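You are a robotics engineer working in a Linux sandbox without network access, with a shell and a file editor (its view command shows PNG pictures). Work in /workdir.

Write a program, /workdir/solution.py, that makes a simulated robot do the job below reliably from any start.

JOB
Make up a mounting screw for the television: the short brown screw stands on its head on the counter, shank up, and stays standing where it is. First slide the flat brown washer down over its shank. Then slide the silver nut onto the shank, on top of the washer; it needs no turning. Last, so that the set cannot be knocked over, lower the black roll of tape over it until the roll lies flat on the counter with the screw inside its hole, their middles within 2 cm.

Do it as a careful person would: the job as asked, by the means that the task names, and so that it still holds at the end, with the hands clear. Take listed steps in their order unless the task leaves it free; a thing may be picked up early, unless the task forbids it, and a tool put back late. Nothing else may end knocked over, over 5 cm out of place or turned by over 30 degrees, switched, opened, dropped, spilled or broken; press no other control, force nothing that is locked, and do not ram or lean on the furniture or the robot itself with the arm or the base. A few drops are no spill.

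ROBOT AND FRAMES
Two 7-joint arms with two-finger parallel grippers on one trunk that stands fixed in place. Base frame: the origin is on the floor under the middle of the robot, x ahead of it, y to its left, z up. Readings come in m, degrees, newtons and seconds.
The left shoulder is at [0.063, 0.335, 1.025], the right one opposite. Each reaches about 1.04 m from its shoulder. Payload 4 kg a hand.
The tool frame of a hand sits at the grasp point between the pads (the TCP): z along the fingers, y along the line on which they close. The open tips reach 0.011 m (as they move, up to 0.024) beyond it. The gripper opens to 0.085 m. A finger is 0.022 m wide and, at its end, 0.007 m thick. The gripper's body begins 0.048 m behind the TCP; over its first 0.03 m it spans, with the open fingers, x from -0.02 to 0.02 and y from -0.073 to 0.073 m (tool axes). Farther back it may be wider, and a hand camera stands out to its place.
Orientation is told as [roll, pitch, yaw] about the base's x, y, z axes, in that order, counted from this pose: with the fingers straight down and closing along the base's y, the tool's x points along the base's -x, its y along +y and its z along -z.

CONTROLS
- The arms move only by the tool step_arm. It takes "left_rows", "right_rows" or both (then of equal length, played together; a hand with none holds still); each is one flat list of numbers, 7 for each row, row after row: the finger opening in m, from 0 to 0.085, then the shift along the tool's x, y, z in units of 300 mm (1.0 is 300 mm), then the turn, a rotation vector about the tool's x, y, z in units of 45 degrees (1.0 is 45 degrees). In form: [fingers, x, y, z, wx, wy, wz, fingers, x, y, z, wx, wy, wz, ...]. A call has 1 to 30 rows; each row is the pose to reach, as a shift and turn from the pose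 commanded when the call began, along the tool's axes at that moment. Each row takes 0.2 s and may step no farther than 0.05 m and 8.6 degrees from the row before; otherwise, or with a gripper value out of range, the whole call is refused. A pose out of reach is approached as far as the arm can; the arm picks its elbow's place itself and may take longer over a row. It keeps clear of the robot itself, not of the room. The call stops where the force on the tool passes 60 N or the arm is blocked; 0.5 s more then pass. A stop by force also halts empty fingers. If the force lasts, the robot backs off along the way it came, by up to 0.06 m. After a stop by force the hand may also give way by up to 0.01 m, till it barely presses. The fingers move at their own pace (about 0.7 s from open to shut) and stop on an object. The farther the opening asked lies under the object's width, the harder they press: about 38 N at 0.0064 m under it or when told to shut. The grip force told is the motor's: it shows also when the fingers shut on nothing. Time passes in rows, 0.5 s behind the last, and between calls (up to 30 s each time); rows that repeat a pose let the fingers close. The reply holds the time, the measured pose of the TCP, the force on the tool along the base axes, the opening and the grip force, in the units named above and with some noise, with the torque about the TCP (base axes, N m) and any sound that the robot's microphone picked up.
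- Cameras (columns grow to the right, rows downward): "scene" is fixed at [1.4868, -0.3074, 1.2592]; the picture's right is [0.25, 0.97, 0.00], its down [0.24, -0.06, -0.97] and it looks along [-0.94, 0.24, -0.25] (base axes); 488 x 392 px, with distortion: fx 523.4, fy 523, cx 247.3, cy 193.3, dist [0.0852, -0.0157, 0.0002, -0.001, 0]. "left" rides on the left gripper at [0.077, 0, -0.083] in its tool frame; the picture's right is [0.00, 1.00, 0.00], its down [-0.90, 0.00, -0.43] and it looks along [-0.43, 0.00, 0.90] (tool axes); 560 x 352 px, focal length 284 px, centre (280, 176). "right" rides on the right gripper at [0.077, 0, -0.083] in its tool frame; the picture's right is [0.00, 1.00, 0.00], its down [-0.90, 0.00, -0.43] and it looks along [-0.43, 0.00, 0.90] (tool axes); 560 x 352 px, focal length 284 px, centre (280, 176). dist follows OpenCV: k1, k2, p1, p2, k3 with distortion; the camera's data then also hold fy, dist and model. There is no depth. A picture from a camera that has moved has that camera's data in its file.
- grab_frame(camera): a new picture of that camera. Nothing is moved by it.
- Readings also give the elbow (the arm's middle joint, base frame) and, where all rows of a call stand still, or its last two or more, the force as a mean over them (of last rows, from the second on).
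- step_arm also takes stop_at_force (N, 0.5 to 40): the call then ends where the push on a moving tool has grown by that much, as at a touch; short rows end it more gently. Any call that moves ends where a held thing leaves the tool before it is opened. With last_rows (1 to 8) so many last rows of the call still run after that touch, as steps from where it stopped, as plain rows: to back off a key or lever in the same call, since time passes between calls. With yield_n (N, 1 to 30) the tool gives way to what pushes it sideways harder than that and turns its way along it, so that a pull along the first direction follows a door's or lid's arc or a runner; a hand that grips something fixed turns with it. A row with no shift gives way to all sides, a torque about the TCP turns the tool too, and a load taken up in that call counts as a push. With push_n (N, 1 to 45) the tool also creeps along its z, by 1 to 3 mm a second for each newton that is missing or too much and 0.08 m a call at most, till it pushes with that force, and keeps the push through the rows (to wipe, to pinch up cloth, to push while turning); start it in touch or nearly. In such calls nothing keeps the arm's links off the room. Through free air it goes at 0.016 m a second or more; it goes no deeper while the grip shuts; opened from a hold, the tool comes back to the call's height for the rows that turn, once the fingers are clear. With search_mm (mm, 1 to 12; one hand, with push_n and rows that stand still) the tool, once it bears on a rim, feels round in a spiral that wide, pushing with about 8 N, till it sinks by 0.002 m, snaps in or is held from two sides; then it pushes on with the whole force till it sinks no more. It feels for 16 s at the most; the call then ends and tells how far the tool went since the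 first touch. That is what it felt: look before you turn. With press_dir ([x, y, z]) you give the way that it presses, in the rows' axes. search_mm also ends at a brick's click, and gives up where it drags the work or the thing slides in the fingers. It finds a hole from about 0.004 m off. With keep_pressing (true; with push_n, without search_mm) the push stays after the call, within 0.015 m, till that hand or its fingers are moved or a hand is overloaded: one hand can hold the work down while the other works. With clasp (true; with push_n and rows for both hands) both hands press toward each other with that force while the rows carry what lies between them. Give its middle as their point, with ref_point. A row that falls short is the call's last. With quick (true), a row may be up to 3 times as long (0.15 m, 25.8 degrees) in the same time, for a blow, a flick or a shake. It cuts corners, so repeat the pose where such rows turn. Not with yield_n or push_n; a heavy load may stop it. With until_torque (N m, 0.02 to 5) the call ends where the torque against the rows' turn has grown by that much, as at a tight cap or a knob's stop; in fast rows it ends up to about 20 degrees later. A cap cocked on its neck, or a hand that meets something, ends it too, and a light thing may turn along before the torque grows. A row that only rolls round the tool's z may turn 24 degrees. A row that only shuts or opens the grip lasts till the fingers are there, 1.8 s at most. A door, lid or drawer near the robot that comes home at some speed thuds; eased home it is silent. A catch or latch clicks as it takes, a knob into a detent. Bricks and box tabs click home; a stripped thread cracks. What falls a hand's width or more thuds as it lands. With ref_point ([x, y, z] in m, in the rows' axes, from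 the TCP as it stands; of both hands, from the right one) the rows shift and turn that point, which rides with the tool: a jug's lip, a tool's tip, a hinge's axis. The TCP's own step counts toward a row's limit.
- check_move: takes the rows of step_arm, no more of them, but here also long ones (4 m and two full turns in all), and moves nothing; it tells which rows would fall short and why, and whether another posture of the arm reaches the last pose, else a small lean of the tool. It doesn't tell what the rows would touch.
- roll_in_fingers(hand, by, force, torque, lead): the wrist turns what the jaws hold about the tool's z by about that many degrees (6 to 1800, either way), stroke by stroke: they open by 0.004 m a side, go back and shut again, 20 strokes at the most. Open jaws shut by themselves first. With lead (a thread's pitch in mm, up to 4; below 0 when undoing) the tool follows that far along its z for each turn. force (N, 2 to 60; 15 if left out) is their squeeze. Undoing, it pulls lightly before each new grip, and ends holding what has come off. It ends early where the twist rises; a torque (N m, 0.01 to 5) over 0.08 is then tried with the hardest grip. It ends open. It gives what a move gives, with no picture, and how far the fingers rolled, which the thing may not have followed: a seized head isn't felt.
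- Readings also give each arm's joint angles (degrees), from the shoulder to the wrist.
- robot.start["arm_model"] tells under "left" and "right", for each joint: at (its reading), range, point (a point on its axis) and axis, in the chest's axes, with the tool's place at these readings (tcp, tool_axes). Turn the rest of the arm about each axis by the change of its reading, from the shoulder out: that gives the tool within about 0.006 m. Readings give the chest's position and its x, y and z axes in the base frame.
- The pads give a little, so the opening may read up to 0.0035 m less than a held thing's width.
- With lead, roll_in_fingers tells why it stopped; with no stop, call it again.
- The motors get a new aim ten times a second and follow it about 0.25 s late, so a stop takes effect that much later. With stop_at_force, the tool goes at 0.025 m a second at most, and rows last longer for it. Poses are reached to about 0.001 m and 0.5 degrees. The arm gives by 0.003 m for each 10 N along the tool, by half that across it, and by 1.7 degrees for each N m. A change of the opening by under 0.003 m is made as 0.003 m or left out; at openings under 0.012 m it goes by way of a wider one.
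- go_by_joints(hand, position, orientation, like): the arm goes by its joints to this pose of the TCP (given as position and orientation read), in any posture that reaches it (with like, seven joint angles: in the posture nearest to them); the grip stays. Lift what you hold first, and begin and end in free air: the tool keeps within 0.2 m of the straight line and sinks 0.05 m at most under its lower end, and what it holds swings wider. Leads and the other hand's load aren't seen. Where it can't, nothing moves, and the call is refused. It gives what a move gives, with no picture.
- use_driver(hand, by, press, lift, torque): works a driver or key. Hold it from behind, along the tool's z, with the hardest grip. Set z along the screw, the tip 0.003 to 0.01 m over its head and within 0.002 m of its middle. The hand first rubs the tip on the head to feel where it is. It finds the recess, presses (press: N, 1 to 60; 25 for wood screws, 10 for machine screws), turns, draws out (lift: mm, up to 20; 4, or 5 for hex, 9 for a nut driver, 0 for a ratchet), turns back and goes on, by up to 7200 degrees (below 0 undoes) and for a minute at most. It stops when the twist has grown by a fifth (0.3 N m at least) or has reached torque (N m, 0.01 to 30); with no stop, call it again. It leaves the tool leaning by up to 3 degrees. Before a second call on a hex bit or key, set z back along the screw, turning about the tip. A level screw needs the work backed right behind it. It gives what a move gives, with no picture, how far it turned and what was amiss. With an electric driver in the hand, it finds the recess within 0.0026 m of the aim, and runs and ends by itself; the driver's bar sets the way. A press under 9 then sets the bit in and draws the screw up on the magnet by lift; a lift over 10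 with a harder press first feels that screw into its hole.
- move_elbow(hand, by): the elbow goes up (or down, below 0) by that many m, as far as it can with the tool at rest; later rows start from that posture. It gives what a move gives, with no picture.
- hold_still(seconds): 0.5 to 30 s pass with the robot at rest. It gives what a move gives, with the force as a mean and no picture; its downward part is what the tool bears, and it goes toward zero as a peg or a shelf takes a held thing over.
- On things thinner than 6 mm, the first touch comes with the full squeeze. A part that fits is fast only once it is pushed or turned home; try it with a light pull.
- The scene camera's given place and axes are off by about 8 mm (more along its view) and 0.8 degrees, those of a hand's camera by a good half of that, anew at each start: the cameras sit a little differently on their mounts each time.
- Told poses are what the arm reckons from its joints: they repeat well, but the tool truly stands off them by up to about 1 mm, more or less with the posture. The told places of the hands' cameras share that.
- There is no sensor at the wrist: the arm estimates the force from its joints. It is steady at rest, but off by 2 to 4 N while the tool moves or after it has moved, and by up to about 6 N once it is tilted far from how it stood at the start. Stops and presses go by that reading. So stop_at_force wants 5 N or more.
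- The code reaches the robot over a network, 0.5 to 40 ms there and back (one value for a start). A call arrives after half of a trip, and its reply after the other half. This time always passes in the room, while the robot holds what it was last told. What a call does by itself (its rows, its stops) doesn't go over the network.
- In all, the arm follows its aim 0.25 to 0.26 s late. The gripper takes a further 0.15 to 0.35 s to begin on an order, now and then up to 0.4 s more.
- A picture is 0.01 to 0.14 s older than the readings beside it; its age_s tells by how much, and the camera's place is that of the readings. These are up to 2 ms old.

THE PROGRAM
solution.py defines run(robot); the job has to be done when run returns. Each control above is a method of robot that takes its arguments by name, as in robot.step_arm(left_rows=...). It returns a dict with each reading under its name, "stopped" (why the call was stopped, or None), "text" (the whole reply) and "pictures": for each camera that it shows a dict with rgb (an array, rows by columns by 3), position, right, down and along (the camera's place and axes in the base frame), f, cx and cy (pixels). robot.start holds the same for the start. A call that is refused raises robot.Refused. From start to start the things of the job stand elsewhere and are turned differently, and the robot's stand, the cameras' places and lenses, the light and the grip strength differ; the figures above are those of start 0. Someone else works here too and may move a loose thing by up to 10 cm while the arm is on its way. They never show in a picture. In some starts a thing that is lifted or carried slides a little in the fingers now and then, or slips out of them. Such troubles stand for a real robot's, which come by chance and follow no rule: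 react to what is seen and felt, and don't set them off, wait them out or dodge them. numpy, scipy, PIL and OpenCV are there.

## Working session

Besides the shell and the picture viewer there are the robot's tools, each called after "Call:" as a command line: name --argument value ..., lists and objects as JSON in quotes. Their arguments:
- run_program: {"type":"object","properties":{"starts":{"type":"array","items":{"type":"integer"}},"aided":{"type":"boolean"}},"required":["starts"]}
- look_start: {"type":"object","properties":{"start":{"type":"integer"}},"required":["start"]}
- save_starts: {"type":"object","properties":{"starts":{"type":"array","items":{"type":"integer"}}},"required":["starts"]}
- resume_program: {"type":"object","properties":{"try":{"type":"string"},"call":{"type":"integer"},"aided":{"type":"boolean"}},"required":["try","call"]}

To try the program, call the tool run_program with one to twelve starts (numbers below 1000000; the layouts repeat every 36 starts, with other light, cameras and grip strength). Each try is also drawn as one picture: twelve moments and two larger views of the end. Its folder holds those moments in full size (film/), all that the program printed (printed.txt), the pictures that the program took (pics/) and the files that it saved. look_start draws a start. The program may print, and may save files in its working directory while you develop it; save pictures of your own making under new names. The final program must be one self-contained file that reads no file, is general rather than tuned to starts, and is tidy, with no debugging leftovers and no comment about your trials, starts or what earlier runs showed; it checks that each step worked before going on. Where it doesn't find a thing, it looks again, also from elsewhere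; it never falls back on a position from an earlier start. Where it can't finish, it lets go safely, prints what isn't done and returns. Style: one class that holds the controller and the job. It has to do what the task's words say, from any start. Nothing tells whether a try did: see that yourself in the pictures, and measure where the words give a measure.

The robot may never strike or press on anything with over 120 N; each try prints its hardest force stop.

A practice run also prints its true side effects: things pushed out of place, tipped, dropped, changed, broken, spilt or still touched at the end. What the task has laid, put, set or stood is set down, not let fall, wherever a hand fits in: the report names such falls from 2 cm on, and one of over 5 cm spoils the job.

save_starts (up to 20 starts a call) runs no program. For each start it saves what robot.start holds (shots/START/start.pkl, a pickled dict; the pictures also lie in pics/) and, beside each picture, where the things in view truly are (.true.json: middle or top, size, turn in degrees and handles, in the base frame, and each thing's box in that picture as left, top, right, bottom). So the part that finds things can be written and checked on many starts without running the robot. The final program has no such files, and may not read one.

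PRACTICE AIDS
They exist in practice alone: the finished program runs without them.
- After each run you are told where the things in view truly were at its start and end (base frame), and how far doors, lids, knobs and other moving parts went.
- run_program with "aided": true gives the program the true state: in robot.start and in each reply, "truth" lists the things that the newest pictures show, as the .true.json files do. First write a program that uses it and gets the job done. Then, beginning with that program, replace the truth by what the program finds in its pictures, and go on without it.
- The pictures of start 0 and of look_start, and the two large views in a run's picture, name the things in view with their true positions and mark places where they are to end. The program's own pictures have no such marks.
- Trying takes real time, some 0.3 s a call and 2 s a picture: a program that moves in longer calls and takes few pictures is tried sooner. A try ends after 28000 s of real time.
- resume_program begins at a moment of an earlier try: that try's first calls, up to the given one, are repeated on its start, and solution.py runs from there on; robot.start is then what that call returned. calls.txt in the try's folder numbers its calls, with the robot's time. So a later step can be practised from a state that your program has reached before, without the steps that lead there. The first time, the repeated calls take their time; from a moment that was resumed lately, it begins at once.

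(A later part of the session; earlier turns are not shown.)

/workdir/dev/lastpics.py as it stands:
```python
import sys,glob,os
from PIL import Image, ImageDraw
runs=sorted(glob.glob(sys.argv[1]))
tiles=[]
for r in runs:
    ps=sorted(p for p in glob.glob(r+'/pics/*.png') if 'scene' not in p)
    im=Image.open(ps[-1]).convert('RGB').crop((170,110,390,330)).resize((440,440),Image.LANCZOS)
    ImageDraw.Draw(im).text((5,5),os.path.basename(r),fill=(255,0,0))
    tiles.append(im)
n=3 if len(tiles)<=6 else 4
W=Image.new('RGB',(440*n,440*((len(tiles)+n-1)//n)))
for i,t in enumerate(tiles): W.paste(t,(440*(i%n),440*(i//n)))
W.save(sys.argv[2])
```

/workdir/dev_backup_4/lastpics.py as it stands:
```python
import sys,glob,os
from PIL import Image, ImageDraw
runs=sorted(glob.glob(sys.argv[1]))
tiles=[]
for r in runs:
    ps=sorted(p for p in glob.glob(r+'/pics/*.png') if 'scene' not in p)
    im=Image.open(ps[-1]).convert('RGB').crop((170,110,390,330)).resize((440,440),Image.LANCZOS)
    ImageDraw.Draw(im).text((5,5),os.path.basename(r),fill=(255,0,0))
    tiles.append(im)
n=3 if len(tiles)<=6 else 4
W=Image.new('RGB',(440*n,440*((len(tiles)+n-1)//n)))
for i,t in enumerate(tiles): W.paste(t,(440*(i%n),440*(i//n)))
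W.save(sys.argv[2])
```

Call:
run_program --starts '[297369,769150,64775,188616,137137,442166,556935,294460,452753,645030,123895,680636]'

```text
start 297369: the program ran to its end; ended at 216 s after 160 calls; force stops 0; side effects: none; picture: runs/055_start297369/film.png
truly, at the start (base frame, m): tube washer middle [0.45, 0.367, 0.901], turned -155.0 degrees; tube screw middle [0.505, 0.119, 0.911], turned -90.0 degrees; nut middle [0.431, -0.017, 0.904], turned -151.0 degrees; insulating tape middle [0.843, -0.217, 0.909], turned -2.0 degrees; counter front strip top [0.51, 0.075, 0.9], turned -90.0 degrees
truly, at the end (base frame, m): tube washer middle [0.506, 0.118, 0.908], turned -176.0 degrees; tube screw middle [0.506, 0.118, 0.911], turned -91.0 degrees; nut middle [0.508, 0.118, 0.913], turned -146.0 degrees; insulating tape middle [0.507, 0.118, 0.909], turned 34.0 degrees; counter front strip top [0.51, 0.075, 0.9], turned -90.0 degrees; enamel mug middle [0.47, -0.555, 0.94], turned 180.0 degrees; lid middle [0.59, -0.555, 1.11], turned -90.0 degrees; water bottle middle [0.59, -0.555, 1.006], turned -90.0 degrees; stove kettle middle [0.495, -0.705, 1.012], turned 180.0 degrees
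Done: washer and nut are on the screw, and the tape lies round it.

start 769150: the program ran to its end; ended at 344 s after 238 calls; force stops 0; side effects: none; picture: runs/055_start769150/film.png
truly, at the start (base frame, m): tube washer middle [0.459, 0.238, 0.901], turned 168.0 degrees; tube screw middle [0.432, 0.156, 0.911], turned -90.0 degrees; nut middle [0.436, -0.147, 0.904], turned 93.0 degrees; insulating tape middle [0.726, -0.098, 0.909], turned 10.0 degrees; counter front strip top [0.46, 0.025, 0.9], turned -90.0 degrees; flat screwdriver middle [0.777, 0.387, 0.912], turned 32.0 degrees; cross-head screwdriver middle [0.826, 0.28, 0.913], turned 16.0 degrees
truly, at the end (base frame, m): tube washer middle [0.433, 0.155, 0.908], turned -166.0 degrees; tube screw middle [0.433, 0.155, 0.911], turned -90.0 degrees; nut middle [0.433, 0.156, 0.913], turned 94.0 degrees; insulating tape middle [0.432, 0.155, 0.909], turned 43.0 degrees; counter front strip top [0.46, 0.025, 0.9], turned -90.0 degrees
washer: it slipped out of the fingers
washer: it slipped out of the fingers
Done: washer and nut are on the screw, and the tape lies round it.

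start 64775: the program ran to its end; ended at 584 s after 391 calls; force stops 0; side effects: none; picture: runs/055_start64775/film.png
truly, at the start (base frame, m): tube washer middle [0.525, 0.219, 0.901], turned -110.0 degrees; tube screw middle [0.453, -0.04, 0.911], turned -90.0 degrees; nut middle [0.477, -0.28, 0.904], turned -44.0 degrees; insulating tape middle [0.752, -0.176, 0.909], turned -125.0 degrees; counter front strip top [0.51, -0.025, 0.9], turned -90.0 degrees; cross-head screwdriver middle [0.876, 0.23, 0.913], turned 16.0 degrees
truly, at the end (base frame, m): nut middle [0.453, -0.039, 0.913], turned -25.0 degrees; insulating tape middle [0.454, -0.04, 0.909], turned -128.0 degrees; counter front strip top [0.51, -0.025, 0.9], turned -90.0 degrees; enamel mug middle [0.47, -0.655, 0.94], turned -180.0 degrees; lid middle [0.59, -0.655, 1.11], turned -90.0 degrees; water bottle middle [0.59, -0.655, 1.006], turned -90.0 degrees
nut: it slipped out of the fingers
tape: it slipped out of the fingers
tape: it slipped out of the fingers
tape: it had to be laid flat
tape: it slipped out of the fingers
Done: washer and nut are on the screw, and the tape lies round it.

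start 188616: the program ran to its end; ended at 230 s after 167 calls; force stops 0; side effects: none; picture: runs/055_start188616/film.png
truly, at the start (base frame, m): tube washer middle [0.671, 0.264, 0.901], turned -10.0 degrees; tube screw middle [0.652, 0.144, 0.911], turned -90.0 degrees; nut middle [0.479, -0.198, 0.904], turned -115.0 degrees; insulating tape middle [0.694, -0.111, 0.909], turned -173.0 degrees; counter front strip top [0.56, -0.025, 0.9], turned -90.0 degrees; oven knob middle [0.297, 0.91, 0.86], turned to 0.0 degrees (shut 0.0, open 170.0); fourth burner knob middle [0.345, 0.91, 0.86], turned to 0.0 degrees (shut 0.0, open 170.0); third burner knob middle [0.392, 0.91, 0.86], turned to 0.0 degrees (shut 0.0, open 170.0); second burner knob middle [0.44, 0.91, 0.86], turned to 0.0 degrees (shut 0.0, open 170.0); first burner knob middle [0.487, 0.91, 0.86], turned to 0.0 degrees (shut 0.0, open 170.0)
truly, at the end (base frame, m): tube washer middle [0.653, 0.144, 0.908], turned -32.0 degrees; tube screw middle [0.653, 0.144, 0.911], turned -90.0 degrees; nut middle [0.653, 0.143, 0.913], turned -78.0 degrees; insulating tape middle [0.653, 0.143, 0.909], turned -154.0 degrees; counter front strip top [0.56, -0.025, 0.9], turned -90.0 degrees
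truly, parts that move: oven knob turns from 0 (shut) to 170 (open) degrees: 0 at the start, 0 to 0 on the way, 0 at the end; fourth burner knob turns from 0 (shut) to 170 (open) degrees: 0 at the start, 0 to 0 on the way, 0 at the end; third burner knob turns from 0 (shut) to 170 (open) degrees: 0 at the start, 0 to 0 on the way, 0 at the end; second burner knob turns from 0 (shut) to 170 (open) degrees: 0 at the start, 0 to 0 on the way, 0 at the end; first burner knob turns from 0 (shut) to 170 (open) degrees: 0 at the start, 0 to 0 on the way, 0 at the end
Done: washer and nut are on the screw, and the tape lies round it.

start 137137: the program ran to its end; ended at 230 s after 163 calls; force stops 0; side effects: none; picture: runs/055_start137137/film.png
truly, at the start (base frame, m): tube washer middle [0.588, 0.073, 0.901], turned -72.0 degrees; tube screw middle [0.524, 0.238, 0.911], turned -90.0 degrees; nut middle [0.468, -0.357, 0.904], turned -79.0 degrees; insulating tape middle [0.723, -0.12, 0.909], turned -149.0 degrees; counter front strip top [0.51, 0.025, 0.9], turned -90.0 degrees
truly, at the end (base frame, m): tube washer middle [0.524, 0.238, 0.908], turned -57.0 degrees; tube screw middle [0.524, 0.238, 0.911], turned -91.0 degrees; nut middle [0.523, 0.239, 0.913], turned -12.0 degrees; insulating tape middle [0.522, 0.239, 0.909], turned -115.0 degrees; counter front strip top [0.51, 0.025, 0.9], turned -90.0 degrees
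nut: it slipped out of the fingers
Done: washer and nut are on the screw, and the tape lies round it.

start 442166: the program ran to its end; ended at 681 s after 437 calls; force stops 0; side effects: none; picture: runs/055_start442166/film.png
truly, at the start (base frame, m): tube washer middle [0.523, 0.126, 0.901], turned 178.0 degrees; tube screw middle [0.552, 0.014, 0.911], turned -90.0 degrees; nut middle [0.586, -0.16, 0.904], turned -63.0 degrees; insulating tape middle [0.856, -0.177, 0.909], turned 23.0 degrees; counter front strip top [0.56, -0.025, 0.9], turned -90.0 degrees
truly, at the end (base frame, m): tube washer middle [0.55, 0.014, 0.908], turned -142.0 degrees; tube screw middle [0.55, 0.014, 0.911], turned -95.0 degrees; nut middle [0.548, 0.014, 0.913], turned -13.0 degrees; insulating tape middle [0.55, 0.014, 0.909], turned -18.0 degrees; counter front strip top [0.56, -0.025, 0.9], turned -90.0 degrees; enamel mug middle [0.52, -0.655, 0.94], turned 180.0 degrees; lid middle [0.64, -0.655, 1.11], turned -90.0 degrees
washer: it slipped out of the fingers
washer: it slipped out of the fingers
tape: it slipped out of the fingers
tape: it slipped out of the fingers
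tape: it had to be laid flat
Done: washer and nut are on the screw, and the tape lies round it.

start 556935: the program ran to its end; ended at 167 s after 119 calls; force stops 0; side effects: none; picture: runs/055_start556935/film.png
truly, at the start (base frame, m): tube washer middle [0.607, 0.196, 0.901], turned -104.0 degrees; tube screw middle [0.535, 0.264, 0.911], turned -90.0 degrees; nut middle [0.529, -0.128, 0.904], turned -42.0 degrees; insulating tape middle [0.643, -0.105, 0.909], turned -157.0 degrees; counter front strip top [0.51, 0.075, 0.9], turned -90.0 degrees
truly, at the end (base frame, m): tube washer middle [0.536, 0.263, 0.908], turned -88.0 degrees; tube screw middle [0.536, 0.264, 0.911], turned -90.0 degrees; nut middle [0.535, 0.263, 0.913], turned -9.0 degrees; insulating tape middle [0.536, 0.264, 0.909], turned -129.0 degrees; counter front strip top [0.51, 0.075, 0.9], turned -90.0 degrees; lid middle [0.59, -0.555, 1.11], turned -90.0 degrees; enamel mug middle [0.47, -0.555, 0.94], turned 180.0 degrees; kettle lid middle [0.478, -0.705, 1.037], turned 180.0 degrees; water bottle middle [0.59, -0.555, 1.006], turned -90.0 degrees; stove kettle middle [0.495, -0.705, 1.012], turned 180.0 degrees
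Done: washer and nut are on the screw, and the tape lies round it.

start 294460: the program ran to its end; ended at 151 s after 116 calls; force stops 0; side effects: none; picture: runs/055_start294460/film.png
truly, at the start (base frame, m): tube washer middle [0.532, -0.092, 0.901], turned -64.0 degrees; tube screw middle [0.448, -0.218, 0.911], turned -90.0 degrees; nut middle [0.386, -0.222, 0.904], turned 6.0 degrees; insulating tape middle [0.844, -0.104, 0.909], turned 0.0 degrees; counter front strip top [0.51, 0.025, 0.9], turned -90.0 degrees; lid middle [0.59, -0.605, 1.11], turned -90.0 degrees; enamel mug middle [0.47, -0.605, 0.94], turned 180.0 degrees; water bottle middle [0.59, -0.605, 1.006], turned -90.0 degrees
truly, at the end (base frame, m): tube washer middle [0.449, -0.218, 0.908], turned -86.0 degrees; tube screw middle [0.449, -0.218, 0.911], turned -91.0 degrees; nut middle [0.45, -0.218, 0.913], turned 17.0 degrees; insulating tape middle [0.448, -0.219, 0.909], turned 1.0 degrees; counter front strip top [0.51, 0.025, 0.9], turned -90.0 degrees; enamel mug middle [0.47, -0.605, 0.94], turned 180.0 degrees; lid middle [0.59, -0.605, 1.11], turned -90.0 degrees; water bottle middle [0.59, -0.605, 1.006], turned -90.0 degrees; kettle lid middle [0.478, -0.755, 1.037], turned 180.0 degrees
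Done: washer and nut are on the screw, and the tape lies round it.

start 452753: the program ran to its end; ended at 276 s after 200 calls; force stops 0; side effects: nut tipped; picture: runs/055_start452753/film.png
truly, at the start (base frame, m): tube washer middle [0.572, -0.096, 0.901], turned -87.0 degrees; tube screw middle [0.516, -0.208, 0.911], turned -90.0 degrees; nut middle [0.429, -0.173, 0.904], turned -116.0 degrees; insulating tape middle [0.869, -0.272, 0.909], turned 97.0 degrees; counter front strip top [0.56, 0.025, 0.9], turned -90.0 degrees; enamel mug middle [0.52, -0.605, 0.94], turned 180.0 degrees; cross-head screwdriver middle [0.926, 0.28, 0.913], turned 16.0 degrees
truly, at the end (base frame, m): nut middle [0.518, -0.207, 0.913], turned -165.0 degrees; insulating tape middle [0.518, -0.207, 0.909], turned 108.0 degrees; counter front strip top [0.56, 0.025, 0.9], turned -90.0 degrees
nut: it slipped out of the fingers
nut: it has shifted in the fingers
Done: washer and nut are on the screw, and the tape lies round it.

start 645030: the program ran to its end; ended at 193 s after 139 calls; force stops 0; side effects: none; picture: runs/055_start645030/film.png
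truly, at the start (base frame, m): tube washer middle [0.633, 0.027, 0.901], turned -155.0 degrees; tube screw middle [0.569, -0.259, 0.911], turned -90.0 degrees; nut middle [0.605, -0.361, 0.904], turned -4.0 degrees; insulating tape middle [0.817, -0.308, 0.909], turned -79.0 degrees; counter front strip top [0.51, -0.025, 0.9], turned -90.0 degrees; lid middle [0.59, -0.655, 1.11], turned -90.0 degrees; enamel mug middle [0.47, -0.655, 0.94], turned -180.0 degrees; water bottle middle [0.59, -0.655, 1.006], turned -90.0 degrees; stove kettle middle [0.495, -0.805, 1.012], turned 180.0 degrees
truly, at the end (base frame, m): nut middle [0.573, -0.258, 0.913], turned 8.0 degrees; insulating tape middle [0.573, -0.258, 0.909], turned -71.0 degrees; counter front strip top [0.51, -0.025, 0.9], turned -90.0 degrees; enamel mug middle [0.47, -0.655, 0.94], turned -180.0 degrees; lid middle [0.59, -0.655, 1.11], turned -90.0 degrees; water bottle middle [0.59, -0.655, 1.006], turned -90.0 degrees
Done: washer and nut are on the screw, and the tape lies round it.

start 123895: the program ran to its end; ended at 533 s after 372 calls; force stops 0; side effects: none; picture: runs/055_start123895/film.png
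truly, at the start (base frame, m): tube washer middle [0.443, 0.282, 0.901], turned -90.0 degrees; tube screw middle [0.537, -0.036, 0.911], turned -90.0 degrees; nut middle [0.511, -0.077, 0.904], turned -108.0 degrees; insulating tape middle [0.66, -0.228, 0.909], turned -3.0 degrees; counter front strip top [0.51, 0.075, 0.9], turned -90.0 degrees
truly, at the end (base frame, m): tube washer middle [0.537, -0.037, 0.908], turned -173.0 degrees; tube screw middle [0.537, -0.037, 0.911], turned -90.0 degrees; nut middle [0.537, -0.037, 0.913], turned -98.0 degrees; insulating tape middle [0.537, -0.037, 0.909], turned 8.0 degrees; counter front strip top [0.51, 0.075, 0.9], turned -90.0 degrees; enamel mug middle [0.47, -0.555, 0.94], turned 180.0 degrees; lid middle [0.59, -0.555, 1.11], turned -90.0 degrees; water bottle middle [0.59, -0.555, 1.006], turned -90.0 degrees
washer: it slipped out of the fingers
washer: it slipped out of the fingers
washer: it slipped out of the fingers
tape: it slipped out of the fingers
tape: it slipped out of the fingers
tape: it slipped out of the fingers
tape: it slipped out of the fingers
tape: it slipped out of the fingers
Done: washer and nut are on the screw, and the tape lies round it.

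start 680636: the program ran to its end; ended at 245 s after 186 calls; force stops 0; side effects: none; picture: runs/055_start680636/film.png
truly, at the start (base frame, m): tube washer middle [0.424, 0.304, 0.901], turned -180.0 degrees; tube screw middle [0.49, 0.222, 0.911], turned -90.0 degrees; nut middle [0.428, -0.343, 0.904], turned -158.0 degrees; insulating tape middle [0.853, -0.298, 0.909], turned 86.0 degrees; counter front strip top [0.51, 0.025, 0.9], turned -90.0 degrees; enamel mug middle [0.47, -0.605, 0.94], turned -180.0 degrees
truly, at the end (base frame, m): tube washer middle [0.491, 0.222, 0.908], turned -180.0 degrees; tube screw middle [0.49, 0.222, 0.911], turned -91.0 degrees; nut middle [0.491, 0.222, 0.913], turned -127.0 degrees; insulating tape middle [0.49, 0.221, 0.909], turned 136.0 degrees; counter front strip top [0.51, 0.025, 0.9], turned -90.0 degrees; enamel mug middle [0.47, -0.605, 0.94], turned -180.0 degrees; water bottle middle [0.59, -0.605, 1.006], turned -90.0 degrees
washer: it slipped out of the fingers
Done: washer and nut are on the screw, and the tape lies round it.
```

```bash
cd /workdir; python3 dev/lastpics.py 'runs/055_*' /tmp/x.png; for d in runs/05[345]_*; do echo "$d $(grep -c slipped $d/printed.txt) nut:$(grep -c 'nut: it slipped' $d/printed.txt)"; done | awk '$2>0{n++; s+=$2} $3!="nut:0"{m++} END{print n,s,m}'
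```

```text
15 40 6
```

View /tmp/x.png

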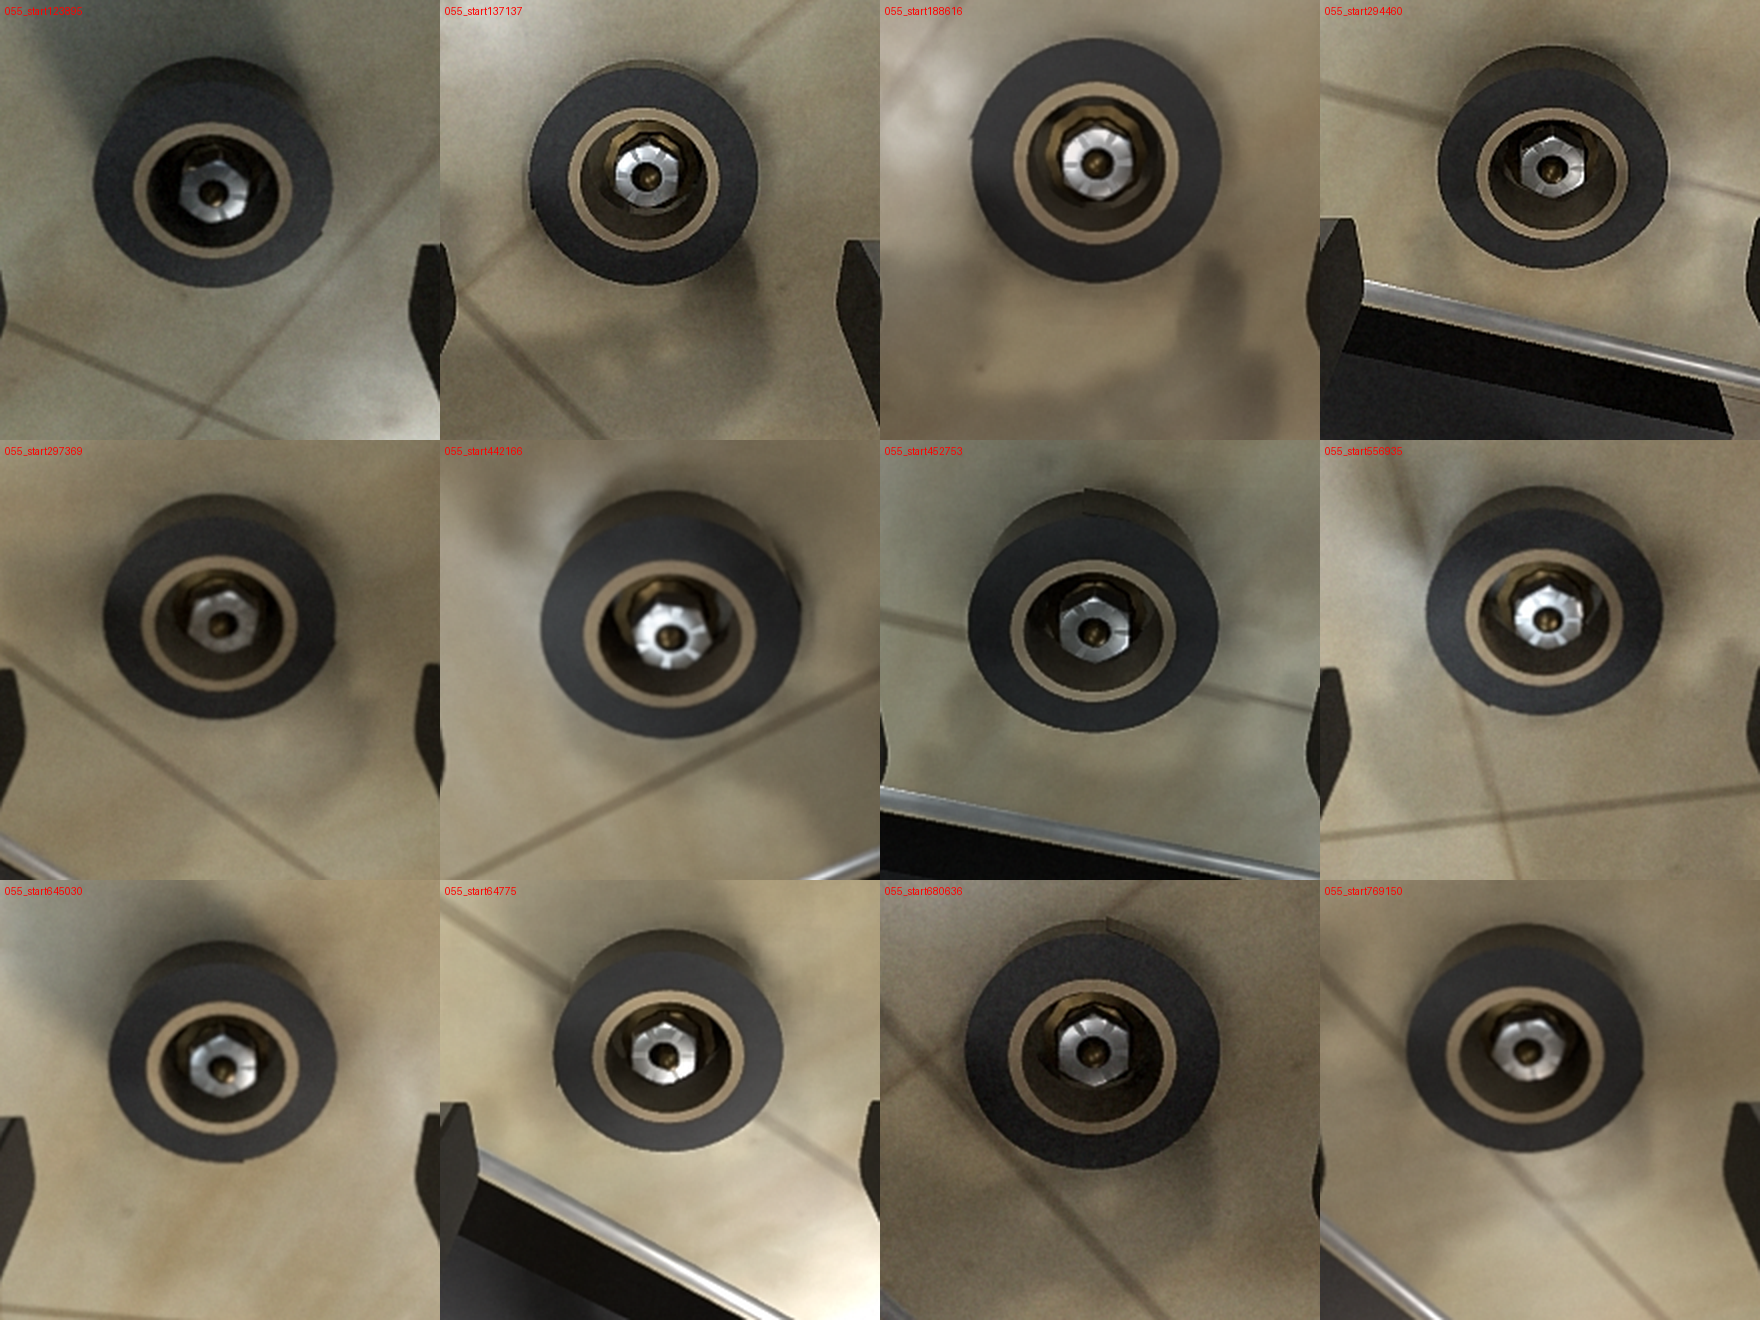

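```bash
cd /workdir; cmp solution.py solution_candidate5.py && cmp solution.py runs/055_start680636/solution.py && cmp solution.py runs/053_start1065/solution.py && echo "tested file"; grep -c "^class " solution.py; grep -n "^def \|^import\|^from" solution.py; grep -n -i "truth\|open(\|pickle\|debug\|trial" solution.py; grep -n "print(" solution.py
```

```text
tested file
1
2:from contextlib import suppress
3:from types import SimpleNamespace
5:import cv2
6:import numpy as np
7:from scipy.optimize import least_squares
8:from scipy.spatial.transform import Rotation
968:def run(robot):
937:                print(f"{kind}: {trouble}")
956:                print("Done: washer and nut are on the screw, and the tape lies round it.")
958:                print("Not confirmed: the nut is not seen on the screw inside the tape.")
960:            print(f"Not done: {', '.join(to_do)} not in place; {trouble}")
```

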